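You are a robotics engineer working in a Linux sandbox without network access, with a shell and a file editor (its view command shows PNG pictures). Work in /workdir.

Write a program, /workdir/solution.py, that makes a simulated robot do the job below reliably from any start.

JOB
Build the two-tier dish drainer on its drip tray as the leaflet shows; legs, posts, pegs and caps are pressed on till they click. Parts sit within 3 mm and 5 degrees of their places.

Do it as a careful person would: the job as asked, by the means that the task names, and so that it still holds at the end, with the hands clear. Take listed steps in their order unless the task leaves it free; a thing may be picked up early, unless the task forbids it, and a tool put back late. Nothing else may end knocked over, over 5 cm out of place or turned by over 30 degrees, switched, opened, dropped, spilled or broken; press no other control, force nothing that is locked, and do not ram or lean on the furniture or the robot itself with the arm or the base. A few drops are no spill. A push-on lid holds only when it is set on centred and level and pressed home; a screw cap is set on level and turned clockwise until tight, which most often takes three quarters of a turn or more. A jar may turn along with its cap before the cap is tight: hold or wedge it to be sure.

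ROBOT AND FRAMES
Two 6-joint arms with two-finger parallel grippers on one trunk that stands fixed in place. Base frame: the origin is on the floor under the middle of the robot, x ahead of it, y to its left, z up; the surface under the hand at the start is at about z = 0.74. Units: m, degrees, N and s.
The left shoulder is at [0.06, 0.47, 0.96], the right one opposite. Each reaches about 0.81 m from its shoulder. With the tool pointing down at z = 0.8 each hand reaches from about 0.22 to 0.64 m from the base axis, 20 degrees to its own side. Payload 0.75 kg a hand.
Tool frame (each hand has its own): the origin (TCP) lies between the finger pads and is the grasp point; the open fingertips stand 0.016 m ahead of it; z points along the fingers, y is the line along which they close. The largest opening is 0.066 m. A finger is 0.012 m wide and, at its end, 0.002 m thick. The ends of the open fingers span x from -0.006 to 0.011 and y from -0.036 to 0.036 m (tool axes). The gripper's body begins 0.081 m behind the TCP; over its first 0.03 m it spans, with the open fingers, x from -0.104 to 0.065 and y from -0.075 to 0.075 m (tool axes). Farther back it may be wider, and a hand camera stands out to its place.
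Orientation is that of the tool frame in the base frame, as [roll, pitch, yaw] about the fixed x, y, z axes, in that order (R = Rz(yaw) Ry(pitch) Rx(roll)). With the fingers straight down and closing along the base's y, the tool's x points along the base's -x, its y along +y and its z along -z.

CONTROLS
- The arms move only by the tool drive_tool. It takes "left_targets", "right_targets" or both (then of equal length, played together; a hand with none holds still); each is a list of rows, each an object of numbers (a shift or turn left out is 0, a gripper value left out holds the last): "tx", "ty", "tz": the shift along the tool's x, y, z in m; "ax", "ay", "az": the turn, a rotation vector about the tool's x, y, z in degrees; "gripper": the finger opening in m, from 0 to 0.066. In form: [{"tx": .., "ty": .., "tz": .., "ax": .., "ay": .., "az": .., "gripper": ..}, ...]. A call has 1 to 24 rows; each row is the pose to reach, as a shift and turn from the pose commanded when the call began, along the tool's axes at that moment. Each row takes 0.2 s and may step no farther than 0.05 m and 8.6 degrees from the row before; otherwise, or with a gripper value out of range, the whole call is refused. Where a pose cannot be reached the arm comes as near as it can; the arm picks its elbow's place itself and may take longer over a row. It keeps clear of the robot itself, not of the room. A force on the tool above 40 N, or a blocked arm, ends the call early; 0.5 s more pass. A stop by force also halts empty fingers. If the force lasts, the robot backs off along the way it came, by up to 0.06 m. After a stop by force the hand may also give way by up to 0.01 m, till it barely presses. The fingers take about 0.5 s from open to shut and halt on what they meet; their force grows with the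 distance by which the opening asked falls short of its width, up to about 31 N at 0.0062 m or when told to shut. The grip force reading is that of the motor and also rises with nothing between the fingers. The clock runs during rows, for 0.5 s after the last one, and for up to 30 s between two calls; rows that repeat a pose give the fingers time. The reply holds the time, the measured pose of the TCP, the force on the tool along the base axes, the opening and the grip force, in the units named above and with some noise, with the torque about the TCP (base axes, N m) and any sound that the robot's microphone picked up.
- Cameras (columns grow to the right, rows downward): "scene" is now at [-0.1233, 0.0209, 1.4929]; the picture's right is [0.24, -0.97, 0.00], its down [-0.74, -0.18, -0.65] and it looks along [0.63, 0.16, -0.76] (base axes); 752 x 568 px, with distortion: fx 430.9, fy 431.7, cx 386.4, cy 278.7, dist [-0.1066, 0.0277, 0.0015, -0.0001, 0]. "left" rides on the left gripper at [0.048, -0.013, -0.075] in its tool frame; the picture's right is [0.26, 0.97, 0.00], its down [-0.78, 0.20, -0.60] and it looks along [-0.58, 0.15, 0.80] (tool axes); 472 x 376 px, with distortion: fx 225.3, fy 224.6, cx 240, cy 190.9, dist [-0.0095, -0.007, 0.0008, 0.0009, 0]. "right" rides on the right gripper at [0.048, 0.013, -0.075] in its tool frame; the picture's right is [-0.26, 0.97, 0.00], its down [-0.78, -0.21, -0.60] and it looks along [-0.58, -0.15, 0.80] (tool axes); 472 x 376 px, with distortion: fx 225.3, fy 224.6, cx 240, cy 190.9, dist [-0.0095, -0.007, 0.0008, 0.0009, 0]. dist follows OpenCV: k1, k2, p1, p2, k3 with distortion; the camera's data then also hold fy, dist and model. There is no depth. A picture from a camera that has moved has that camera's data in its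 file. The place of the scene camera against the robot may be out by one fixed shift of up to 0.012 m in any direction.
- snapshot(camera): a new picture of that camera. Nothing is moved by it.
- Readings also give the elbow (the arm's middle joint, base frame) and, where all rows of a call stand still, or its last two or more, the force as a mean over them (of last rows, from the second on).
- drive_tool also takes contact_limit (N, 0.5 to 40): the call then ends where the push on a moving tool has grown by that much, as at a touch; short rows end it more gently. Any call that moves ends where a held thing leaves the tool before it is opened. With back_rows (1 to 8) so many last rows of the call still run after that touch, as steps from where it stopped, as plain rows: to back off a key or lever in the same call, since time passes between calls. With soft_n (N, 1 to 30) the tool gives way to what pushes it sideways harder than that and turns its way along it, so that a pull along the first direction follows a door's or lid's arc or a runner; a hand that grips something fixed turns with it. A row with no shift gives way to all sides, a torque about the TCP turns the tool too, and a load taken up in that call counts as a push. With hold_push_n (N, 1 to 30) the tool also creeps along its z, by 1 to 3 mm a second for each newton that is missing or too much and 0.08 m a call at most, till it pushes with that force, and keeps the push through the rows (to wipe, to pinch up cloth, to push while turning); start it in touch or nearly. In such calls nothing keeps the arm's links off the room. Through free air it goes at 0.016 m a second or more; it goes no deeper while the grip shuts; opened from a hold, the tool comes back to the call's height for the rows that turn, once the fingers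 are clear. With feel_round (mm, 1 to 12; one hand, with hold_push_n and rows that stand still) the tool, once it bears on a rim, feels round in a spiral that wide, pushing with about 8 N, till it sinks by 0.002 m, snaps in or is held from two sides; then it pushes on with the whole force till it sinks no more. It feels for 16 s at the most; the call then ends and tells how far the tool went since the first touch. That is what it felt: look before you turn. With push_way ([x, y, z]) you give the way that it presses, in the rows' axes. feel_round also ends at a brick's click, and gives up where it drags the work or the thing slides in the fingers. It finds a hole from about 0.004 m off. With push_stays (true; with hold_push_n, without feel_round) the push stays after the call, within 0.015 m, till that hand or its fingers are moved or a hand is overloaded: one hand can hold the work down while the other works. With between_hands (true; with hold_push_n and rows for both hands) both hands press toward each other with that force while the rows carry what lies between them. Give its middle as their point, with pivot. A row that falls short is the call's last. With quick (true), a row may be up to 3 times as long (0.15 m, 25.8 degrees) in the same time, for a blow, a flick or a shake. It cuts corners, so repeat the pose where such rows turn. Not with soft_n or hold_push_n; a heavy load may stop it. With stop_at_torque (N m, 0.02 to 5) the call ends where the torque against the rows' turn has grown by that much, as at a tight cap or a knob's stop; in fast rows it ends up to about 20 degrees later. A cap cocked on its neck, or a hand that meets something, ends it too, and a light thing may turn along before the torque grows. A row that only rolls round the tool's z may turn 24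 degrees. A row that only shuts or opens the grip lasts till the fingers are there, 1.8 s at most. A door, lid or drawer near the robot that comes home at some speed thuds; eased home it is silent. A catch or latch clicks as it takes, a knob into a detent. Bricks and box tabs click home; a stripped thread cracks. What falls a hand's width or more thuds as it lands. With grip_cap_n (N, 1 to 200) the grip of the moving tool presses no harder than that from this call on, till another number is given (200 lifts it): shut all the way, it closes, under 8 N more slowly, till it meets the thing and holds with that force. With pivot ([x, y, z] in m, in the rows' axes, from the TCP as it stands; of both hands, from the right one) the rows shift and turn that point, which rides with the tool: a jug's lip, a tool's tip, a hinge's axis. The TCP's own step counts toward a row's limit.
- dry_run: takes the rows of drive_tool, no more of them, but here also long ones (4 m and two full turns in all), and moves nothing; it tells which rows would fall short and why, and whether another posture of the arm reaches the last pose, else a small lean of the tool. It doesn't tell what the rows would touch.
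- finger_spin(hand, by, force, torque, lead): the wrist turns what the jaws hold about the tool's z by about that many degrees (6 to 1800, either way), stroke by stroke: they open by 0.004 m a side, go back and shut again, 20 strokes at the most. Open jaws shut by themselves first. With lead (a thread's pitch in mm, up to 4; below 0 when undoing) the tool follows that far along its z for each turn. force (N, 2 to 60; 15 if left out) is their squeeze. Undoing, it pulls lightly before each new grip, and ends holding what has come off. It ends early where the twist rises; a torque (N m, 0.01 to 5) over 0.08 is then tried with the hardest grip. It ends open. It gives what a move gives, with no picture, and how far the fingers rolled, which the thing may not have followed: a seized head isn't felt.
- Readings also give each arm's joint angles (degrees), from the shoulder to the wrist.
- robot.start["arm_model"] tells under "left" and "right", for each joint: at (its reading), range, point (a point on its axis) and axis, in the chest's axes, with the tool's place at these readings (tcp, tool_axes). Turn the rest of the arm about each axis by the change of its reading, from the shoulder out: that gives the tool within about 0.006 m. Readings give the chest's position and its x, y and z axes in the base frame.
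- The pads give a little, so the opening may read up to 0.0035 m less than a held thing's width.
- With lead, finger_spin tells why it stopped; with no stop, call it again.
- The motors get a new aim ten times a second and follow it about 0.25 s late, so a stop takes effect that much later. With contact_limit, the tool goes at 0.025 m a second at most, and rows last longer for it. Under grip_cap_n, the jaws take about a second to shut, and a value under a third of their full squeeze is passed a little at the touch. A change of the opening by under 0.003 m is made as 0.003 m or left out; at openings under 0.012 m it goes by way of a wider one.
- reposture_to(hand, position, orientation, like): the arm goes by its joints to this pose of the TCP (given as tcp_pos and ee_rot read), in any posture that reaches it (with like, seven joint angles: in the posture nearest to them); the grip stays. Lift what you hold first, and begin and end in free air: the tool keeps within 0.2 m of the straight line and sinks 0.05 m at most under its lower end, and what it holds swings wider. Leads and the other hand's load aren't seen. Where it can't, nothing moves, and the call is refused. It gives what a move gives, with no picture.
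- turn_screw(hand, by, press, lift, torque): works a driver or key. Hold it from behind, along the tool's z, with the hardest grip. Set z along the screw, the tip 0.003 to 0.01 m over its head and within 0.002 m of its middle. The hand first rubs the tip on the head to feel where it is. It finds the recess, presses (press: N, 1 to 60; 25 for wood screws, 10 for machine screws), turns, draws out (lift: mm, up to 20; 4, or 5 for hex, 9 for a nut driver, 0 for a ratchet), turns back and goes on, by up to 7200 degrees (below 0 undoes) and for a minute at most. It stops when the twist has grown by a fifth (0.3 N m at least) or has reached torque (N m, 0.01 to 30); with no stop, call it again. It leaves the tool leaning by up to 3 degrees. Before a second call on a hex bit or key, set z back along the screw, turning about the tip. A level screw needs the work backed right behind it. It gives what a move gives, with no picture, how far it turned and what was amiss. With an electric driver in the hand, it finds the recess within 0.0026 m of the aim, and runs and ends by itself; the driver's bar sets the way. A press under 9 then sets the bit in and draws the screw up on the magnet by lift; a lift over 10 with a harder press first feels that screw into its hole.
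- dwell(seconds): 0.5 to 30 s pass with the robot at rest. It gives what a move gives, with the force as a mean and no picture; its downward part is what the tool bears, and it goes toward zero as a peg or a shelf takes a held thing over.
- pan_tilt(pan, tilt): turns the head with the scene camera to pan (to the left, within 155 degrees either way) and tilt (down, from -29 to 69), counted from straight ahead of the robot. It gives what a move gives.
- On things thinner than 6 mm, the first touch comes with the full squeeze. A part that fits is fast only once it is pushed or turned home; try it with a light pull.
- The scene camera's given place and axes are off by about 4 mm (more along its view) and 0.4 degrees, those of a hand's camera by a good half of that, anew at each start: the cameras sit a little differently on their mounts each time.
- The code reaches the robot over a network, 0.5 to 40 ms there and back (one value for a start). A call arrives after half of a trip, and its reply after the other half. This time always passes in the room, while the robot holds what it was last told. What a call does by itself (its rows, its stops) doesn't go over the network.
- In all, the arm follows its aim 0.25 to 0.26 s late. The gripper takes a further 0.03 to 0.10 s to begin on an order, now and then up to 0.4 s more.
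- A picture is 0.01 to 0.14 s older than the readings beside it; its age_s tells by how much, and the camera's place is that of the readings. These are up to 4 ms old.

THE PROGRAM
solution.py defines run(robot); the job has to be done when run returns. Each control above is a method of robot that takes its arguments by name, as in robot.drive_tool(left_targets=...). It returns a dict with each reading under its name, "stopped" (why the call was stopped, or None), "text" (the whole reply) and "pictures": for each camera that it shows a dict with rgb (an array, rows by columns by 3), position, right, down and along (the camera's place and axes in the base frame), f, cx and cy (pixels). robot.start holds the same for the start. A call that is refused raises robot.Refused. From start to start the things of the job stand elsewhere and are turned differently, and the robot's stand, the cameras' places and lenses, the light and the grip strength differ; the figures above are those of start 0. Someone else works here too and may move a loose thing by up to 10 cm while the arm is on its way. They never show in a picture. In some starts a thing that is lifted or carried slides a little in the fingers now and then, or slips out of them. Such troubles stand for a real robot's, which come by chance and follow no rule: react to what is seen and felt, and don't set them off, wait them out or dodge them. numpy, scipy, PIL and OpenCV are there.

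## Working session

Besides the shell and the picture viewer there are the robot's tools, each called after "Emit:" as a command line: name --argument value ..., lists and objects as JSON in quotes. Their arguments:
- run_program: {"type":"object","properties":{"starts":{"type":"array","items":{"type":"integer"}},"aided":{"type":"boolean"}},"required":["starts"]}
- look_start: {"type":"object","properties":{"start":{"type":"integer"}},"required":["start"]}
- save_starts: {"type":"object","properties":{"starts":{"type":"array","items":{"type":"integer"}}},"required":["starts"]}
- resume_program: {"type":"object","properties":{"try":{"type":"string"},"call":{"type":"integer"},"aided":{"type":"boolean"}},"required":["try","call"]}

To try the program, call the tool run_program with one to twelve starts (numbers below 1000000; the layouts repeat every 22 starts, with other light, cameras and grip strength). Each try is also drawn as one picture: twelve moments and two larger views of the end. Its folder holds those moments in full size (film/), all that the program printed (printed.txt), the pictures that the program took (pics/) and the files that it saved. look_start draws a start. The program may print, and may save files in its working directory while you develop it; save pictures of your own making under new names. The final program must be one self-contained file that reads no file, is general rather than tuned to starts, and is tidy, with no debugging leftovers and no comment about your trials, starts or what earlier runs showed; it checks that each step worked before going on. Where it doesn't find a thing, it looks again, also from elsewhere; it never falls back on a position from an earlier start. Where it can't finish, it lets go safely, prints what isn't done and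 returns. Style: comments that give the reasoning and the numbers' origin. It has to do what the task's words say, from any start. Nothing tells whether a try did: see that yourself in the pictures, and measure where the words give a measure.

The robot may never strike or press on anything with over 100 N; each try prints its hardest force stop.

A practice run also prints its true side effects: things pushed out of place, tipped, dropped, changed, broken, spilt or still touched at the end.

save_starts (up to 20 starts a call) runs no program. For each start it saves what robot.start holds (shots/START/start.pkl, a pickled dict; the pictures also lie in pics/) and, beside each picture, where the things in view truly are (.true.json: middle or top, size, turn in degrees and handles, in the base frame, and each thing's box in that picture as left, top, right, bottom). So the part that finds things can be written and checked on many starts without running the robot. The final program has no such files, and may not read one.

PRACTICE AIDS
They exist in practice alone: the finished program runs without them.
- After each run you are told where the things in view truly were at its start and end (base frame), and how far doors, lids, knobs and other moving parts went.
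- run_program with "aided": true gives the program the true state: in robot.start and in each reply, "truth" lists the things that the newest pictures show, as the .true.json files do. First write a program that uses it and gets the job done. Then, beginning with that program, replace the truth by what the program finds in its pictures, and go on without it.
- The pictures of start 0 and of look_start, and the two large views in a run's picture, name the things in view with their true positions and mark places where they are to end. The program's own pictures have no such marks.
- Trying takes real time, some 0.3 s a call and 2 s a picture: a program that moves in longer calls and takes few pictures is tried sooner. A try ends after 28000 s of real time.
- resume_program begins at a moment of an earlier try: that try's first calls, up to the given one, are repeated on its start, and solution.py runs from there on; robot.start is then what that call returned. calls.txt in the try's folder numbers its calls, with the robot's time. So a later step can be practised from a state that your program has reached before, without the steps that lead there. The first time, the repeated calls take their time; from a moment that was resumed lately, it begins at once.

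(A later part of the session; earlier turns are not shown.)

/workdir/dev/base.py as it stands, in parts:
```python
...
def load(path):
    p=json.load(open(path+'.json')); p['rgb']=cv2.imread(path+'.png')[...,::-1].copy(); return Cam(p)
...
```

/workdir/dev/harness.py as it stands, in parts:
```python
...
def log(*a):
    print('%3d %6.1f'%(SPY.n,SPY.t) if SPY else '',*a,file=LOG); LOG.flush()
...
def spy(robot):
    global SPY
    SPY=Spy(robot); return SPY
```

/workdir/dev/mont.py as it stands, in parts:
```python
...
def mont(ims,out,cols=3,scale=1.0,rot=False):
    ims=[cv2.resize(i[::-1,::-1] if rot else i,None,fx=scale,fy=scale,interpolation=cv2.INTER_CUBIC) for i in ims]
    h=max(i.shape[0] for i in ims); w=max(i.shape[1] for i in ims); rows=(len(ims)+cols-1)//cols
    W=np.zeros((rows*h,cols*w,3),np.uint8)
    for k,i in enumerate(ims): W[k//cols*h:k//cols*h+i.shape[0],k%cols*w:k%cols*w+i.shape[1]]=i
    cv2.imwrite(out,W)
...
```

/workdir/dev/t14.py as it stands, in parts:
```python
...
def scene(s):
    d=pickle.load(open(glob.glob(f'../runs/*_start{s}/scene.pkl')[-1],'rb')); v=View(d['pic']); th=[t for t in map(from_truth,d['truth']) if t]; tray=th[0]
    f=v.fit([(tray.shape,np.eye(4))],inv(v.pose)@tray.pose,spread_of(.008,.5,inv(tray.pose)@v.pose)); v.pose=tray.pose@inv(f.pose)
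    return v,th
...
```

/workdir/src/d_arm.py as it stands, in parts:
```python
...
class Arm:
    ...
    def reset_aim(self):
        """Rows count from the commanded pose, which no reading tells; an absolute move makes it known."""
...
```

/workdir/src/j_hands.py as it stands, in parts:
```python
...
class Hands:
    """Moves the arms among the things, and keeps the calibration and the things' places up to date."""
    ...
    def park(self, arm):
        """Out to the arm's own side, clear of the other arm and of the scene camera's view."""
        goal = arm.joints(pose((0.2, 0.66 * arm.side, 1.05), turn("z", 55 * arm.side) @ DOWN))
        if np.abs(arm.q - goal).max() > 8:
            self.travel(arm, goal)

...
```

```bash
cd /workdir; cat src/e_calibration.py src/f_world.py src/g_grasps.py src/h_search.py
```

```text
# ---------------------------------------------------------------- calibration

class Calibration:
    """A Kalman filter on all that the readings get wrong, fed with pictures of the tray.

    The tray is large, rigid and within reach of both arms, so it serves as the target that ties
    both hand cameras and the scene camera together. The deviations are those the robot's
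    description gives; most of the hands' 2 to 6 degrees are constant offsets of the joints.
    """

    def __init__(self, arms):
        arm = np.r_[2, 1, 1, 3, 2, 2, [2.5 * MM] * 3, [0.3 * DEG] * 3, 6 * MM, 5 * MM, 3 * MM]
        head = np.r_[4 * MM, 4 * MM, 6 * MM, [0.4 * DEG] * 3, [6 * MM] * 3]
        self.sizes = np.r_[arm, arm, head, 0.03, 0.03, 5]
        self.values, self.spread = np.zeros(len(self.sizes)), np.diag(self.sizes ** 2)
        arms[0].errors, arms[1].errors, self.head, self.place = np.split(self.values, [15, 30, 39])

    @property
    def tray(self):
        return pose((*self.place[:2], TABLE), turn("z", self.place[2]))

    def loosen_tray(self, shift, degrees):
        self.spread[-3:, -3:] += np.diag([shift, shift, degrees]) ** 2

    def scene_camera(self, given):
        return shifted(given @ from_six(self.head[:6]), self.head[6:])

    def slope(self, function):
        """A pose that depends on the unknowns, and how it moves (in its own axes) with each of them."""
        T, moved = function(), []
        for i, size in enumerate(self.sizes):
            self.values[i] += 1e-3 * size
            moved.append(function())
            self.values[i] -= 1e-3 * size
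        return T, to_six(inv(T) @ np.array(moved)).T / (1e-3 * self.sizes)

    def expect(self, camera, play):
        """The tray as `camera()` should see it, its slope, and the covariance of the whole guess."""
        T, slope = self.slope(lambda: inv(camera()) @ self.tray)
        return T, slope, slope @ self.spread @ slope.T + play

    def play(self, tool):
        """What constant offsets leave unexplained, about the tool and in the tray's axes."""
        return spread_of(0.7 * MM, 0.17, inv(self.tray) @ tool)

    def surprise(self, camera, play, fit, update=False):
        """Chi-square of a fit of the tray against the filter; with `update` the filter takes it in."""
        before = self.values.copy()
        weight = fit.known @ np.linalg.inv(np.eye(6) + play @ fit.known)
        for _ in range(3):
            T, slope = self.slope(lambda: inv(camera()) @ self.tray)
            miss = to_six(inv(T) @ fit.pose) + slope @ (self.values - before)
            trust = weight @ np.linalg.inv(np.eye(6) + slope @ self.spread @ slope.T @ weight)
            gain = self.spread @ slope.T @ trust
            self.values[:] = before + gain @ miss
        if update:
            self.spread = self.spread - gain @ slope @ self.spread
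            self.spread = (self.spread + self.spread.T) / 2
        else:
            self.values[:] = before
        return miss @ trust @ miss
# ---------------------------------------------------------------- what is in the way

FAR = 0.05   # distances beyond this are not worked out
# The robot's own platform and the arms' bases, which the hands come near at the table's front edge.
ROBOT = Shape(boxes=[((-300, -620, 700), (170, 620, 833))],
              rounds=[(60, y, [(0, 833), (90, 833), (90, 990), (0, 990)]) for y in (470, -470)])
SKINS = {kind: skin([shape.corners], max(0.012, 0.1 * shape.high[0])) for kind, shape in SHAPES.items()}


class Thing:
    """A part of the kit. While it is held, `pose` is counted from the tool."""

    def __init__(self, kind, T):
        self.kind, self.shape, self.pose = kind, SHAPES[kind], T

    @property
    def middle(self):
        return apply(self.pose, (self.shape.low + self.shape.high) / 2)


def hand_points(opening, coarse):
    """Points on the hand, each with the gap it needs: the tips are placed best, the body least well."""
    fingers = np.vstack(both_fingers(FINGER_SKIN[::4] if coarse else FINGER_SKIN, opening))
    points = np.vstack([fingers, BODY_SKIN])
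    return points, np.interp(points[:, 2], (-0.1, 0.0), (10 * MM, 1.5 * MM))


class World:
    """The table, the robot, these things and whatever else stands about (`clutter`)."""

    def __init__(self, things, clutter=None):
        self.things, self.clutter = list(things), clutter

    def without(self, thing):
        return World([t for t in self.things if t is not thing], self.clutter)

    def plus(self, things):
        return World(self.things + list(things), self.clutter)

    def distance(self, points):
        """How far these points are from everything but the table."""
        gap = np.full(len(points), FAR) if self.clutter is None else self.clutter.distance(points)
        for shape, T in [(ROBOT, np.eye(4))] + [(t.shape, t.pose) for t in self.things]:
            corners = apply(T, grid(*zip(shape.low, shape.high)))
            near = np.arange(len(points))
            for axis in (1, 2, 0):
                along = points[near, axis]
                near = near[(along > corners[:, axis].min() - FAR) & (along < corners[:, axis].max() + FAR)]
            local = apply(inv(T), points[near])
            # Only points nearer to the shape's box than to anything so far can matter.
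            matter = np.maximum(shape.low - local, local - shape.high).max(1) < gap[near]
            near, local = near[matter], local[matter]
            for i in range(0, len(near), 4000):
                gap[near[i:i + 4000]] = np.minimum(gap[near[i:i + 4000]], shape.distance(local[i:i + 4000]))
        return gap

    def slack(self, arm, q, opening, load=None, coarse=False, table_weight=1.0):
        """For each posture, how much more room hand, forearm and load have than they need."""
        elbow, wrist, tool = chain(q)
        points, need = hand_points(opening, coarse)
        if load is not None:
            points = np.vstack([points, apply(load.pose, SKINS[load.kind])])
            need = np.r_[need, np.zeros(len(points) - len(need))]
        # The forearm counts as the line along its underside, with 0.025 m to either side.
        forearm = np.linspace(elbow, wrist, 12, axis=1)[:, 4:] + arm.origin - 0.02 * UP
        points = np.concatenate([apply(shifted(tool, arm.origin), points), forearm], 1)
        need = np.r_[need, np.full(8, 0.025)]
        gap = self.distance(points.reshape(-1, 3)).reshape(points.shape[:2]) - need
        return np.minimum(gap, table_weight * (points[..., 2] - TABLE - need)).min(1)


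def cheapest(costs, check, rounds=300):
    """Cheapest way from node 0 to node 1; costs are guesses until `check(i, j)` gives the true ones."""
    costs, checked = costs.copy(), set()
    for _ in range(rounds):
        total, before = dijkstra(np.where(np.isfinite(costs), costs + 1e-9, 0), indices=0, return_predecessors=True)
        if not np.isfinite(total[1]):
            break
        way = [1]
        while way[0] != 0:
            way.insert(0, before[way[0]])
        for step in zip(way, way[1:]):
            if step not in checked:
                checked.add(step)
                guess, costs[step] = costs[step], check(*step)
                if costs[step] > guess + 1e-9:
                    break
        else:
            return way, total[1]
    return None, np.inf


def route(arm, world, start, goal, opening, spare):
    """Waypoints in joint space to the goal, with room to spare; less near ends that have less."""
    ends = np.array([start, goal])
    tools = arm.tool_at(ends)
    middle = ends.mean(0)
    nodes = [ends] + [arm.joints(shifted(tools, rise * UP)) for rise in (0.04, 0.09, 0.16)]
    for back in (8, 18, 32):   # raising the shoulder lifts the hand; bending the elbow draws it in
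        nodes += [np.vstack([ends, middle]) + (0, -back, fold, 0, 0, 0) for fold in (0, 0.8 * back)]
    nodes = np.vstack(nodes + [[(q[0], -10, 100, 0, 70, q[5]) for q in (*ends, middle)]])
    nodes = nodes[(np.arange(len(nodes)) < 2) | (arm.room(nodes) > 0)]
    slack = world.slack(arm, nodes, opening, arm.load, coarse=True)
    nodes = nodes[(np.arange(len(nodes)) < 2) | (slack > min(spare, slack[:2].min()))]
    levers = np.array([0.6, 0.6, 0.5, 0.33, 0.33, 0.33]) * DEG

    def check(i, j):
        q = np.linspace(nodes[i], nodes[j], int(apart[i, j] / 0.015) + 3)[1:-1]
        away = np.abs((q[:, None] - ends) * levers).max(2)
        wanted = np.minimum(spare, (slack[:2] - 2 * MM + 0.2 * away).min(1))
        return apart[i, j] if (world.slack(arm, q, opening, arm.load, coarse=True) >= wanted).all() else np.inf

    apart = length((nodes[:, None] - nodes) * levers) + 0.03
    way, _ = cheapest(apart, check)
    return None if way is None else nodes[way[1:]]
# ---------------------------------------------------------------- grasps

PAD = np.array([4.7, 0, 10]) * MM   # the middle of a fingertip's pad, in the tool's frame
HOVER = 0.035                       # grasps and seats are approached from this far above


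class Grasps:
    """The ways to hold one kind of part.

    poses[k, v]: the tool in the part's frame. The variants v of a grasp k are the same thing
    to the part, by its symmetry, so one may be used to pick it and another to put it down.
    """

    def __init__(self, kind, entries, spins):
        points, yaws, leans, widths, costs = (np.array(column, float) for column in zip(*entries))
        # A positive lean lowers the side of the hand that the camera is on.
        poses = pose(points * MM, turn("z", yaws) @ turn("y", -leans) @ DOWN) @ pose(-PAD)
        clear = np.array([SHAPES[kind].distance(apply(T, hand_points((width + 7) * MM, False)[0])).min() > 0.5 * MM
                          for T, width in zip(poses, widths)])
        self.poses = pose(R=turn("z", spins)) @ poses[clear, None]
        self.widths, self.costs, self.leans, self.points = widths[clear] * MM, costs[clear], leans[clear], points[clear]


def round_grasps(kind, heights, width):
    """Across the axis at these heights (mm), from any side and at any lean."""
    leans = (0, 12, 24, 34, 42, 50, 58, 66, 78, 90, 102, 114, 124, 135)
    return Grasps(kind, [((0, 0, height), 0, side * lean, width, 0.3 * i + (lean / 60) ** 2)
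                   for i, height in enumerate(heights) for lean in leans for side in ((1, -1) if lean else (1,))],
                  np.arange(0, 360, 15))


def tier_grasps(kind):
    """Pinching a wall, rib or stud, with any lean in its plane; the nearer the middle, the better."""
    holds = [((WALL_X, 0, 18), 90, 3.2), ((0, WALL_Y, 18), 0, 3.2)]
    if kind == "plate tier":
        holds += [((x, 0, 15), 90, 2.9) for x in (0, 44, 88)]
    else:
        holds += [((0, 0, 15.5), yaw, 8.8) for yaw in range(0, 180, 20)] + [((PEG_PITCH, 0, 15.5), 90, 8.8)]
    return Grasps(kind, [(point, yaw + flip, lean, width, length(np.array(point)) / 100 + (lean / 50) ** 2)
                   for point, yaw, width in holds for flip in (0, 180) for lean in (-36, -24, -12, 0, 12, 24, 36, 46, 54)],
                  np.array([0, 180]))


GRASPS = {kind: round_grasps(kind, heights, width) for kind, heights, width in (
    ("leg", [19], 20.7), ("post", [75, 50], 20.7), ("peg", [30], 19.5), ("cap", [10.5], 24.1), ("cup", [72, 45], 54.4))}
GRASPS.update({kind: tier_grasps(kind) for kind in ("plate tier", "glass tier")})


def rate(arm, world, tools, widths, pressing=False, quick=False):
    """The cost of closing or opening the fingers at these tool poses; infinite where it cannot be done."""
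    q = arm.joints(shifted(tools, np.array([0, 0.4, 1.1])[:, None, None] * HOVER * UP))
    room = arm.room(q).min(0)
    if pressing:   # the shoulder's aim must be able to go on beyond the seat
        room = np.minimum(room, JOINT_HIGH[1] - 3 - q[0, :, 1] + arm.errors[1])
    lowest = apply(tools, BODY_SKIN[::3])[..., 2].min(1)
    costs = np.where((room > 1) & (lowest > TABLE + 8 * MM), 3 / np.maximum(room, 1), np.inf)
    if quick:
        return costs
    least = np.where(np.isfinite(costs), FAR, 0.0)
    for width, postures in itertools.product(np.unique(widths), q):
        chosen = (least > 0) & (widths == width)
        if chosen.any():
            slack = world.slack(arm, postures[chosen], min(width + 7 * MM, WIDE), table_weight=12)
            least[chosen] = np.minimum(least[chosen], slack)
    return np.where(least > 0, costs + 6 * MM / (np.abs(least) + 1.5 * MM), np.inf)


def options(arm, world, kind, T, pressing=False, quick=False):
    """Costs [grasp, variant] of holding a part of this kind that is at pose T."""
    grasps = GRASPS[kind]
    shape = grasps.poses.shape[:2]
    widths = np.repeat(grasps.widths, shape[1])
    return rate(arm, world, (T @ grasps.poses).reshape(-1, 4, 4), widths, pressing, quick).reshape(shape)
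# ---------------------------------------------------------------- finding things by colour

BOARD = 8 * MM   # the posts come standing on a board this thick
DIP = {"peg": 4.2, "cup": -2.4}   # degrees by which a tapered part's axis sinks when it lies


def ramp(x, zero, one):
    return np.clip((x - zero) / (one - zero), 0, 1)


def colours(view):
    """How much each pixel looks like each kind of thing (0 to 1).

    Colours count as logarithms of ratios to the wooden table's, which takes out the camera's
    cast and the light's strength. Against it, greys are at -0.15 in red and +0.2 in blue.
    """
    rgb = cv2.GaussianBlur(view.rgb.astype(np.float32), (0, 0), 0.5) + 12
    r, g, b = np.moveaxis(rgb, 2, 0)
    warm = (r > 1.05 * g) & (r < 1.35 * g) & (b < 0.88 * g) & (b > 0.6 * g) & (g > 80)
    ratio = np.log(rgb / (np.median(rgb[warm], 0) if warm.mean() > 0.02 else np.float32([198, 171, 136])))
    red, light, blue = ratio[..., 0] - ratio[..., 1], ratio[..., 1], ratio[..., 2] - ratio[..., 1]
    teal, bluish = ramp(red + blue, -0.2, -0.5), ramp(red, -0.19, -0.27) * ramp(blue, 0.17, 0.25)
    grey = ramp(blue, 0.06, 0.15) * ramp(red, -0.32, -0.22) * ramp(red, 0.15, 0.0)
    warm = ramp(np.abs(blue), 0.13, 0.08) * ramp(red, -0.12, -0.07) * ramp(red, 0.4, 0.3)
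    paint = {"peg": ramp(blue, -0.15, -0.42) * ramp(red, 0.35, 0.2), "cap": teal, "post": bluish * (1 - teal),
             "leg": ramp(light, -0.15, -0.6) * np.maximum(grey, ramp(light, -0.8, -1.1)) * (1 - teal),
             "tray": grey, "glass tier": grey * ramp(light, -0.5, -0.1),
             "wood": warm * ramp(light, -1.3, -1.0), "bare": warm * ramp(light, -0.45, -0.3) * ramp(red, 0.16, 0.1),
             "green": ramp(np.abs(red + 0.4), 0.2, 0.15) * ramp(blue, 0.22, 0.17) * ramp(light, -0.8, -0.6)}
    paint["cup"], paint["plate tier"] = paint["cap"], paint["post"]
    for kind in ("plate tier", "glass tier"):   # the table shows between the slats
        paint[kind] = cv2.morphologyEx(paint[kind], cv2.MORPH_CLOSE, np.ones((7, 7), np.uint8))
    return paint


def is_round(kind):
    return not len(SHAPES[kind].boxes)


def at_rest(kind, R, floor=TABLE):
    """The pose with this orientation that stands on the floor, with its middle over the origin."""
    shape = SHAPES[kind]
    middle = R @ (shape.low + shape.high) / 2
    return pose((-middle[0], -middle[1], floor - (shape.corners @ R[2]).min()), R)


def rests(kind, step):
    """The orientations in which a part can come to rest, with yaws `step` degrees apart."""
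    if not is_round(kind):
        return list(turn("z", np.arange(0, 180, step)))
    lying = turn("z", np.arange(0, 360, step)) @ turn("y", 90 + DIP.get(kind, 0))
    return [np.eye(3)] + list(lying) + [turn("x", 180)] * (kind == "cup")


def silhouette(view, thing, margin=0):
    """(window of the picture, share of each pixel in it that the thing covers); drawn three times as fine."""
    T = inv(view.pose) @ thing.pose
    pieces = [view.project(apply(T, piece)) for piece in
              (thing.shape.pieces if is_round(thing.kind) else [thing.shape.corners])]
    size = view.free.shape[::-1]
    low = np.clip(np.vstack(pieces).min(0) - margin - 1, 0, np.subtract(size, 1)).astype(int)
    high = np.clip(np.vstack(pieces).max(0) + margin + 2, low + 1, size).astype(int)
    fine = np.zeros(3 * (high - low)[::-1], np.uint8)
    for piece in pieces:
        cv2.fillConvexPoly(fine, cv2.convexHull(np.clip(3 * (piece - low) + 1, -9000, 9000).round().astype(np.int32)), 255)
    cover = cv2.resize(fine, tuple(high - low), interpolation=cv2.INTER_AREA).astype(np.float32) / 255
    return np.s_[low[1]:high[1], low[0]:high[0]], cover


def covered(view, things, margin):
    """The pixels that these things may cover."""
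    mask = np.zeros(view.free.shape, np.uint8)
    for thing in things:
        if apply(inv(view.pose), thing.middle)[2] > 0.02:
            window, cover = silhouette(view, thing)
            mask[window] |= cover > 0.3
    return cv2.dilate(mask, np.ones((2 * margin + 1,) * 2, np.uint8)) > 0


def stencil(view, thing):
    """Weights that give the mean inside a thing's outline less the mean on a band round it."""
    band = max(2, int(view.focal[0] * 6 * MM / length(thing.middle - view.pose[:3, 3])))
    window, inside = silhouette(view, thing, band + 1)
    ring = cv2.dilate(inside, np.ones((2 * band + 1,) * 2, np.uint8)) - inside
    return window, inside / max(inside.sum(), 1), ring / max(ring.sum(), 1)


def candidates(view, paint, kind, floor_at, step=15, most=14):
    """[(score, thing)]: for each patch of this colour, the resting part whose outline fits it best."""
    shape, found = SHAPES[kind], []
    pixels_per_m = view.focal[0] / max(1.3 * (view.pose[2, 3] - TABLE), 0.1)
    width, reach = pixels_per_m * 2 * shape.high[1], int(pixels_per_m * 0.3 * (shape.high - shape.low).max()) + 3
    blurred = cv2.GaussianBlur(paint, (0, 0), width / 3)
    v, u = np.nonzero((blurred > 0.2) & (blurred == cv2.dilate(blurred, np.ones((int(width) | 1,) * 2, np.uint8))))
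    peaks = np.c_[u, v][np.argsort(-blurred[v, u])]
    padded = cv2.copyMakeBorder(paint, *[reach] * 4, cv2.BORDER_CONSTANT, value=0.3)

    def put(R, pixel, floor):
        T = at_rest(kind, R, floor)
        return Thing(kind, shifted(T, view.on_level(pixel, Thing(kind, T).middle[2])[0] * (1, 1, 0)))

    def matched(R, pixel, floor):
        (rows, columns), inside, ring = stencil(view, put(R, pixel, floor))
        scores = cv2.matchTemplate(padded[rows.start:rows.stop + 2 * reach, columns.start:columns.stop + 2 * reach],
                                   inside - ring, cv2.TM_CCORR)
        _, score, _, where = cv2.minMaxLoc(scores)
        return score, put(R, pixel + where - reach, floor)

    for peak in peaks:
        floors = floor_at(peak)
        for floor in floors if len(found) < 3 * most else ():
            found.append(max((matched(R, peak, floor + BOARD * (kind == "post" and R[2, 2] > 0.9))
                              for R in rests(kind, step)), key=lambda m: m[0]))
    return sorted(found, key=lambda m: -m[0])[:most]
```

```bash
cd /workdir; cat src/j_hands.py dev/exp1.py dev/harness.py dev/lib.py dev/truthw.py dev/t14.py dev/exp3.py dev/mont.py
```

```text
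# ---------------------------------------------------------------- moving and looking

def about(thing_pose, point, shift, degrees):
    """Covariance, in a thing's own axes, of deviations along the outer axes about an outer point."""
    return spread_of(np.multiply(shift, MM), degrees, inv(thing_pose) @ pose(point))


class Hands:
    """Moves the arms among the things, and keeps the calibration and the things' places up to date."""

    def __init__(self, robot):
        self.robot = robot
        self.arms = [Arm(robot, "left"), Arm(robot, "right")]
        self.calibration = Calibration(self.arms)
        self.loose, self.clutter = [], None
        self.built = [Thing("tray", np.eye(4))]   # these count from the tray

    @property
    def drainer(self):
        return [Thing(part.kind, self.calibration.tray @ part.pose) for part in self.built]

    @property
    def world(self):
        return World(self.loose + self.drainer, self.clutter)

    def travel(self, arm, goal, opening=None):
        """Takes the arm to these joints; the less room there is, the slower."""
        width = arm.opening if opening is None else max(opening, arm.opening)
        for spare, pace in ((0.022, 1.0), (0.010, 0.5), (0.003, 0.25)):
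            way = route(arm, self.world, arm.q, goal, width, spare)
            if way is not None:
                # The arm runs 0.25 s late and would cut corners, so it halts at each.
                return arm.follow(np.repeat(way, 2, 0)[:-1], opening, pace)
        raise Trouble(f"there is no way for the {arm.name} arm")

    def park(self, arm):
        """Out to the arm's own side, clear of the other arm and of the scene camera's view."""
        goal = arm.joints(pose((0.2, 0.66 * arm.side, 1.05), turn("z", 55 * arm.side) @ DOWN))
        if np.abs(arm.q - goal).max() > 8:
            self.travel(arm, goal)

    def blockers(self, view, things):
        return [(t.shape, inv(view.pose) @ t.pose) for t in things
                if angle(t.middle - view.pose[:3, 3], view.pose[:3, 2]) < 75 or "tier" in t.kind]

    def see_drainer(self, arm, view):
        """Fits what is built so far to a hand's picture, and returns the tray's pose as seen from there."""
        play, camera = self.calibration.play(arm.tool), lambda: arm.camera
        expected, _, spread = self.calibration.expect(camera, play)
        held = [] if arm.load is None else [Thing(arm.load.kind, arm.tool @ arm.load.pose)]
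        fit = view.fit([(part.shape, part.pose) for part in self.built], expected, 2.25 * spread,
                       self.blockers(view, self.loose + held))
        self.last_fit = fit
        if fit.share < 0.45 or fit.count < 60 or self.calibration.surprise(camera, play, fit) > 45:
            return None
        self.calibration.surprise(camera, play, fit, update=True)
        view.pose = arm.camera
        return view.pose @ fit.pose

    def calibrate(self, arm, views=7):
        """Looks at the tray from those postures that tell most about the arm's errors."""
        cal, random, count = self.calibration, np.random.default_rng(0), 1500
        outward = heading(cal.tray[:3, 3] - arm.origin)
        R = (turn("z", outward + random.uniform(-75, 75, count)) @ turn("y", random.uniform(-55, 5, count))
             @ DOWN @ turn("z", random.uniform(-140, 140, count)))
        # The camera aims at the tray with the part of its picture that lies beside the fingers.
        targets = apply(cal.tray, random.uniform(-1, 1, (count, 3)) * (0.08, 0.03, 0))
        sight = arm.eye[:3, 3] + random.uniform(0.19, 0.36, (count, 1)) * unit((-0.35, 0.1 * arm.side, 1))
        q = arm.joints(pose(targets - (R @ sight[..., None])[..., 0], R))
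        q = q[arm.room(q) > 8]
        q = q[(self.world.slack(arm, q, WIDE, coarse=True) > 0.02) & (arm.tool_at(q)[:, 2, 3] > TABLE + 0.1)][:120]
        slopes = [cal.slope(lambda: inv(arm.tool_at(r + arm.errors[:6]) @ arm.eye) @ cal.tray)[1] for r in q]
        plays = [cal.play(T) for T in arm.tool_at(q)]
        good, left = 0, list(range(len(q)))
        for _ in range(2 * views):
            gains = np.array([np.linalg.slogdet(np.eye(6) + np.linalg.solve(plays[i], slopes[i] @ cal.spread @ slopes[i].T))[1]
                              for i in left])
            # Until one picture has been fitted the hand may be centimetres off, so it stays high.
            merit = gains - np.abs(q[left] - arm.q).max(1) / 200 if good else arm.tool_at(q[left])[:, 2, 3]
            self.travel(arm, q[left.pop(np.argmax(merit))], WIDE)
            good += self.see_drainer(arm, arm.look()) is not None
            if good == views:
                return
        raise Trouble(f"the {arm.name} camera does not find the tray")

    def see_loose(self, arm, thing, shift=5, yaw=8):
        """Finds a loose thing near where it is thought to be; it rests on the same support."""
        view = arm.look()
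        spread = about(thing.pose, thing.middle, (shift, shift, 0.8), (0.5, 0.5, yaw))
        fit = view.fit([(thing.shape, np.eye(4))], inv(view.pose) @ thing.pose, spread,
                       self.blockers(view, self.world.without(thing).things))
        self.last_fit = fit
        if fit.share < 0.45 or fit.count < 25:
            raise Trouble(f"the {thing.kind} is not where it was")
        thing.pose = view.pose @ fit.pose

    def see_load(self, arm, view, slip=1.0):
        """Finds the held part; between flat pads it is far surer across them than along them."""
        load = arm.load
        spread = about(load.pose, PAD, (2 * slip, 0.7, 2 * slip), (1.2, 3 * slip, 1.2))
        fit = view.fit([(load.shape, np.eye(4))], inv(arm.eye) @ load.pose, spread)
        self.last_fit = fit
        if fit.share > 0.4 and fit.count > 15:
            load.pose = arm.eye @ fit.pose
            return True
        return False
exec(open('/workdir/dev/harness.py').read())
def setup(robot,which=(0,1)):
    r=spy(robot); H=Hands(r); cal=H.calibration
    for a in H.arms: a.reset_aim(); H.park(a)
    v=View(r.snapshot(camera='scene')['pictures']['scene']); th=[t for t in map(from_truth,r.truth) if t]
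    tray=[t for t in th if t.kind=='tray'][0]; H.loose=[t for t in th if t is not tray]
    cal.place[:]=(*tray.pose[:2,3],heading(tray.pose[:3,0])); cal.spread[-3:,-3:]=np.diag([.002,.002,.7])**2
    H.clutter=type('C',(),{'distance':staticmethod(lambda p:np.minimum(np.maximum(tray.pose[0,3]+.2-p[:,0],np.abs(p[:,1]-tray.pose[1,3])-.22),FAR))})
    for i in which:
        a=H.arms[i]; H.calibrate(a); log('errors',a.errors[:6],a.errors[6:9]*1e3,a.errors[9:12]/DEG,a.errors[12:]*1e3); log('lag',np.round(a.lag,2).tolist())
        if i!=which[-1]: H.park(a)
    return r,H
def pick(H,a,t,k,v):
    g=GRASPS[t.kind]; op=min(g.widths[k]+.012,WIDE); T=lambda:t.pose@g.poses[k,v]
    log('pick',t.kind,t.middle*1e3,'lean',g.leans[k],'pt',g.points[k],'q',a.joints(T()))
    H.travel(a,a.joints(shifted(T(),HOVER*UP)),op); log(' hover off',six(inv(shifted(T(),HOVER*UP))@a.tool))
    H.see_loose(a,t); a.settle(shifted(T(),.02*UP),1.5*MM); log(' above off',six(inv(shifted(T(),.02*UP))@a.tool))
    a.slide(T()); log(' down off',six(inv(T())@a.tool)); a.settle(T(),1.2*MM); log(' settled off',six(inv(T())@a.tool))
    a.grip(0.); log(' gripped',a.opening*1e3,a.reply[a.name+'_finger_force'],'off',six(inv(T())@a.tool))
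    G=inv(a.tool)@t.pose; N=inv(g.poses[k,v]); G[:3,:3]=N[:3,:3]; P=apply(inv(N),PAD); off=apply(inv(a.tool)@t.pose,P)-PAD; off[1]=0
    a.load=Thing(t.kind,shifted(N,off)); H.loose.remove(t)
    a.slide(shifted(a.tool,(HOVER+.02)*UP),pace=.4); log(' lifted',a.opening*1e3)
def insert(H,a,goal,k,v,depth,pushes=(2,4,6,9,12,16,20,24,28)):
    kind=a.load.kind; g=GRASPS[kind]; cal=H.calibration; tray=cal.tray
    def target(up):
        want=tray@goal@g.poses[k,v]; seat=tray@goal
        if 'tier' in kind: T=min((seat@pose(R=turn('z',y))@inv(a.load.pose) for y in(0,180)),key=lambda T:length(to_six(inv(want)@T)[3:]))
        else:
            R=swing(want[:3,:3]@a.load.pose[:3,2],seat[:3,2])@want[:3,:3]; T=pose(seat[:3,3]-R@a.load.pose[:3,3],R)
        return shifted(T,up*UP)
    log('insert',kind,'q',a.joints(target(0)))
    H.travel(a,a.joints(target(HOVER)))
    for i,up in enumerate((depth+.004,)*2):
        view=a.look(); H.see_load(a,view,1 if i==0 else .5); seen=H.see_drainer(a,view)
        tray=seen if seen is not None else cal.tray
        off=inv(tray@goal)@a.tool@a.load.pose; log(' seen',seen is not None,'part at',off[:3,3]*1e3,'axis',off[:2,2]/DEG,'vs filter',(apply(tray,goal[:3,3])-apply(cal.tray,goal[:3,3]))*1e3)
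        if i==1: break
        a.slide(target(up)); a.settle(target(up))
    state=lambda:(lambda off:('at',off[:3,3]*1e3,'axis',off[:2,2]/DEG,'F',a.force,'open %.1f'%(a.opening*1e3)))(inv(tray@goal)@a.tool@a.load.pose)
    a.settle(target(depth+.001)); log(' near',*state())
    a.slide(target(depth-.004),pace=.12); log(' down',*state())
    for F in pushes:
        z=(inv(tray@goal)@a.tool@a.load.pose)[2,3]
        a.follow([a.joints(target(max(z-.004,0)))],pace=.15,push=-F*UP); log(' push',F,*state())
        if 'click' in a.reply['text']: break
    a.follow([a.joints(target(0))],pace=.3,push=-0*UP); log(' relax',*state())
    a.grip(min(g.widths[k]+.009,WIDE)); log(' open',*state())
    a.load=None; a.slide(shifted(a.tool,HOVER*UP)); H.built.append(Thing(kind,goal))
    view=a.look(); H.see_drainer(a,view); part=H.drainer[-1]
    f=view.fit([(part.shape,np.eye(4))],inv(view.pose)@part.pose,spread_of(np.array([1,1,4])*MM,(2,2,1)),H.blockers(view,H.drainer[:-1]))
    SPY.snapshot(camera='scene'); log(' truth',[(t['centre'],t['tilt'],t['foot_top_z']) for t in SPY.truth if KIND.get(t['name'])==kind and length(np.array(t['centre'])-part.middle)<.03],'want',part.middle*1e3)
def best(H,a,t,goal,allow=lambda g:0):
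    g=GRASPS[t.kind]; w=H.world.without(t)
    A=options(a,w,t.kind,t.pose); B=options(a,w,t.kind,H.calibration.tray@goal,True); c=A.min(1)+B.min(1)+g.costs+allow(g); k=np.argmin(c)
    return c[k],k,np.argmin(A[k]),np.argmin(B[k])
def do(H,kind,goals,depth,arms=(0,1),allow=lambda g:0,**kw):
    c=[(best(H,H.arms[i],t,goal,allow),i,t,j) for i in arms for t in H.loose if t.kind==kind for j,goal in enumerate(goals)]
    (cost,k,v0,v1),i,t,j=min(c,key=lambda x:x[0][0]); log('=====',kind,'arm',i,'cost %.1f'%cost,'feasible',sum(np.isfinite(x[0][0]) for x in c),'of',len(c))
    if not np.isfinite(cost): return False
    a=H.arms[i]; H.park(H.arms[1-i]); pick(H,a,t,k,v0); insert(H,a,goals.pop(j),k,v1,depth,**kw); return True
def main(robot):
    r,H=setup(robot)
    studs=[pose(np.array([RACK_X+x,y,STUD_SEAT])*MM) for x,y in CORNERS]
    for i in range(4): do(H,'leg',studs,.0124)
def run(robot):
    try: main(robot)
    except Exception: log(traceback.format_exc()); print('failed')
# dev only: logging around the real program
import glob,pickle,sys,time,json,traceback
for _f in sorted(glob.glob('/workdir/src/*.py')): exec(compile(open(_f).read(),_f,'exec'))
exec(open('/workdir/dev/truthw.py').read())
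np.set_printoptions(suppress=True,linewidth=200,precision=1); np.seterr(all='ignore')
LOG=open('log.txt','w'); FITS=[]
class Spy:
    def __init__(s,robot): s.r=robot; s.start=robot.start; s.Refused=robot.Refused; s.n=0; s.t=0; s.truth=robot.start.get('truth'); s.pic=None
    def __getattr__(s,name):
        f=getattr(s.r,name)
        def call(**k):
            r=f(**k); s.n+=1; s.t=r.get('time',s.t); s.last=r
            if r.get('pictures'): s.pic=list(r['pictures'].values())[0]; s.truth=r.get('truth')
            extra=[l for l in r['text'].split('\n') if "joints allow" not in l and not any(l.startswith(p) for p in("left_",'right_','time','chest','head'))]
            if name!='snapshot' and (r['stopped'] or len(extra)>0): log('   [%s] %s | %s'%(name,r['stopped'],' / '.join(extra)[:300]))
            return r
        return call
SPY=None
def log(*a):
    print('%3d %6.1f'%(SPY.n,SPY.t) if SPY else '',*a,file=LOG); LOG.flush()
def six(T): return to_six(T)/np.repeat([MM,DEG],3)
_fit=View.fit
def fit(self,parts,expected,spread,blockers=(),tries=8):
    t=time.process_time(); f=_fit(self,parts,expected,spread,blockers,tries); names={id(v):k for k,v in SHAPES.items()}
    pk=[(names.get(id(s)),T) for s,T in parts]; bk=[(names.get(id(s)),T) for s,T in blockers]
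    im=cv2.resize(self.rgb[...,::-1],None,fx=2,fy=2,interpolation=cv2.INTER_CUBIC)
    try:
        for u in self.project(apply(f.pose,self.visible(f.pose,parts,blockers,2.5)[:,:3])):
            x,y=np.round((u+.5)*2-.5).astype(int); im[y:y+1,x:x+1]=(0,0,255)
    except Exception as e: pass
    n=len(FITS); FITS.append(n); cv2.putText(im,'%d %s %.2f'%(n,pk[-1][0],f.share),(4,18),0,.6,(0,255,0),2); cv2.imwrite('fit%03d.jpg'%n,im,[cv2.IMWRITE_JPEG_QUALITY,92])
    pickle.dump(dict(pic=SPY.pic,pose=self.pose,free=self.free,parts=pk,blockers=bk,expected=expected,spread=spread,fit=f.pose),open('fit%03d.pkl'%n,'wb'))
    log('  fit',n,pk[-1][0],'share %.2f n %d'%(f.share,f.count),'off',six(inv(expected)@f.pose),'%.1fs'%(time.process_time()-t))
    return f
View.fit=fit
_follow=Arm.follow; MOVES=[]
def follow(self,waypoints,opening=None,pace=1.0,push=None):
    b=(self.name,self.reading.copy(),self.aim.copy(),np.array(waypoints)-self.errors[:6],push,self.load.kind if self.load else None,SPY.t)
    try: _follow(self,waypoints,opening,pace,push)
    finally: MOVES.append(b+(self.reading.copy(),None if self.aim is None else self.aim.copy(),self.force.copy(),SPY.t)); pickle.dump(MOVES,open('moves.pkl','wb'))
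Arm.follow=follow
def spy(robot):
    global SPY
    SPY=Spy(robot); return SPY
import glob,pickle,json,sys,time
for _f in sorted(glob.glob('/workdir/src/*.py')): exec(compile(open(_f).read(),_f,'exec'))
from mont import mont
np.set_printoptions(suppress=True,linewidth=170,precision=2)
def draw(v,T,parts,im=None,col=(0,0,255),s=2,blockers=()):
    if im is None: im=cv2.resize(v.rgb[...,::-1],None,fx=s,fy=s,interpolation=cv2.INTER_CUBIC)
    P=v.visible(T,parts,blockers,2.5)[:,:3]
    for u in v.project(apply(T,P)): 
        x,y=np.round((u+.5)*s-.5).astype(int); im[y:y+1+(s>2),x:x+1+(s>2)]=col
    return im
KIND={'drip tray':'tray','plate tier':'plate tier','glass tier':'glass tier','short leg':'leg','long post':'post','cutlery cup':'cup','corner cap':'cap'}
def from_truth(t):
    k=KIND.get(t['name'],'peg' if 'peg' in t['name'] else None)
    if k is None: return None
    c=np.array(t['centre']); S=SHAPES[k]
    if t['tilt']>45:
        R=turn('z',t['yaw']+180)@turn('y',90); return Thing(k,pose(np.r_[c[:2],t['foot_top_z'][0]+S.high[0]]-R[:,2]*S.high[2]/2,R))
    return Thing(k,pose(np.r_[c[:2],t['foot_top_z'][0]],turn('z',t['yaw'])))
def truth_things(s):
    seen={}
    for c in ('scene','left','right'):
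        for t in json.load(open(f'/workdir/shots/{s}/pics/000_{c}.true.json'))['things']: seen[(t['name'],tuple(t['centre']))]=t
    return [t for t in map(from_truth,seen.values()) if t]
from lib import *
exec(open('truthw.py').read())
np.seterr(all='ignore')
def scene(s):
    d=pickle.load(open(glob.glob(f'../runs/*_start{s}/scene.pkl')[-1],'rb')); v=View(d['pic']); th=[t for t in map(from_truth,d['truth']) if t]; tray=th[0]
    f=v.fit([(tray.shape,np.eye(4))],inv(v.pose)@tray.pose,spread_of(.008,.5,inv(tray.pose)@v.pose)); v.pose=tray.pose@inv(f.pose)
    return v,th
if __name__=='__main__':
  ims=[]
  for s in (22,27):
    v,th=scene(s); c=colours(v)
    for ks in (('post','cap','peg'),('leg','glass tier','tray'),('green','bare','wood')): ims.append((np.dstack([c[k] for k in ks])*255).astype(np.uint8)[70:400,30:750])
  mont([ims[i] for i in (0,3,1,4,2,5)],'/tmp/m.png',2)
exec(open('/workdir/dev/harness.py').read())
def run(robot):
    r=spy(robot); H=Hands(r); H.built=[]
    for a in H.arms: a.reset_aim(); H.park(a)
    p=r.snapshot(camera='scene')['pictures']['scene']; pickle.dump(dict(pic=p,truth=r.truth,start={k:v for k,v in robot.start.items() if k!='pictures'}),open('scene.pkl','wb'))
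    r.pan_tilt(pan=150,tilt=-20)
import sys,cv2,numpy as np
def mont(ims,out,cols=3,scale=1.0,rot=False):
    ims=[cv2.resize(i[::-1,::-1] if rot else i,None,fx=scale,fy=scale,interpolation=cv2.INTER_CUBIC) for i in ims]
    h=max(i.shape[0] for i in ims); w=max(i.shape[1] for i in ims); rows=(len(ims)+cols-1)//cols
    W=np.zeros((rows*h,cols*w,3),np.uint8)
    for k,i in enumerate(ims): W[k//cols*h:k//cols*h+i.shape[0],k%cols*w:k%cols*w+i.shape[1]]=i
    cv2.imwrite(out,W)
if __name__=='__main__':
    out,cols,scale,rot=sys.argv[1],int(sys.argv[2]),float(sys.argv[3]),int(sys.argv[4])
    ims=[]
    for f in sys.argv[5:]:
        i=cv2.imread(f)
        if rot: i=i[::-1,::-1].copy()
        cv2.putText(i,f.split('/')[-1][:-4],(3,12),0,0.4,(0,0,255),1); ims.append(i)
    mont(ims,out,cols,scale)
```

```bash
cd /workdir/dev; cat > t15.py <<'E'
from t14 import *
ims=[]
for s in (22,23,24,27):
    v,th=scene(s); ims.append(v.rgb[40:420,:,::-1])
mont(ims,'/tmp/m.png',2,1.25)
E
python3 t15.py; ls ../shots/0/pics ../start0/pics; python3 -c "
import json;d=json.load(open('../shots/0/pics/000_scene.true.json'));print([k for k in d]);[print(t) for t in d['things'][:3]]"
```

```text
../shots/0/pics:
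000_left.json
000_left.png
000_left.true.json
000_right.json
000_right.png
000_right.true.json
000_scene.json
000_scene.png
000_scene.true.json

../start0/pics:
000_left.json
000_left.png
000_right.json
000_right.png
000_scene.json
000_scene.png
['time_s', 'things']
{'name': 'drip tray', 'centre': [0.491, 0.179, 0.751], 'size': [0.33, 0.172, 0.022], 'yaw': -91.0, 'tilt': 0, 'foot_top_z': [0.74, 0.762], 'box': [303, 238, 464, 326]}
{'name': 'cutlery cup', 'centre': [0.644, 0.093, 0.783], 'size': [0.055, 0.054, 0.085], 'yaw': 125.0, 'tilt': 0, 'foot_top_z': [0.74, 0.825], 'box': [425, 208, 449, 249]}
{'name': 'plate tier', 'centre': [0.403, 0.526, 0.761], 'size': [0.246, 0.156, 0.042], 'yaw': 126.0, 'tilt': 0, 'foot_top_z': [0.74, 0.782], 'box': [170, 235, 289, 322]}
```

View /tmp/m.png

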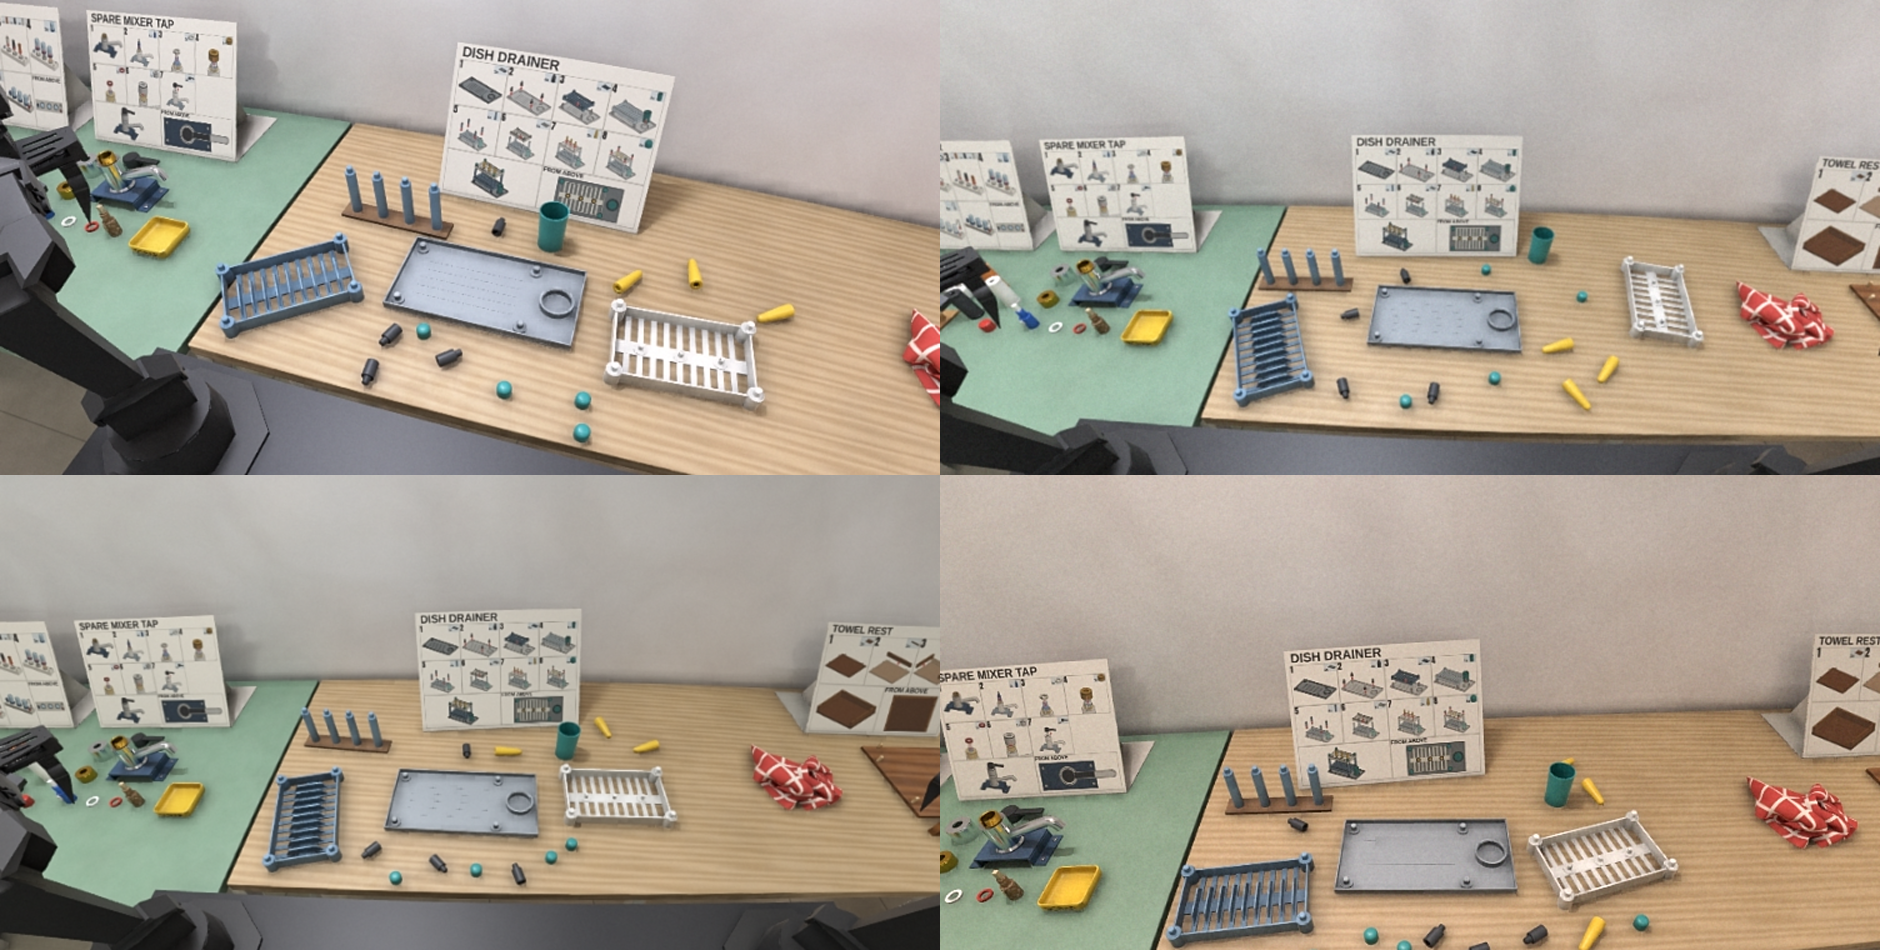

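```bash
cd /workdir/dev; cat > exp3.py <<'E'
exec(open('/workdir/dev/harness.py').read())
def run(robot):
    r=spy(robot); H=Hands(r); H.built=[]
    for a in H.arms: a.reset_aim(); H.park(a)
    out={}
    for pan in (0,25,-25):
        q=r.pan_tilt(pan=pan,tilt=52); log(list(q['pictures']))
        out[pan]=(r.snapshot(camera='scene')['pictures']['scene'],r.truth)
    pickle.dump(dict(pic=out[0][0],truth=out[0][1],more=out,start={k:v for k,v in robot.start.items() if k!='pictures'}),open('scene.pkl','wb'))
    r.pan_tilt(pan=150,tilt=-20)
E
```

```text
(no output)
```

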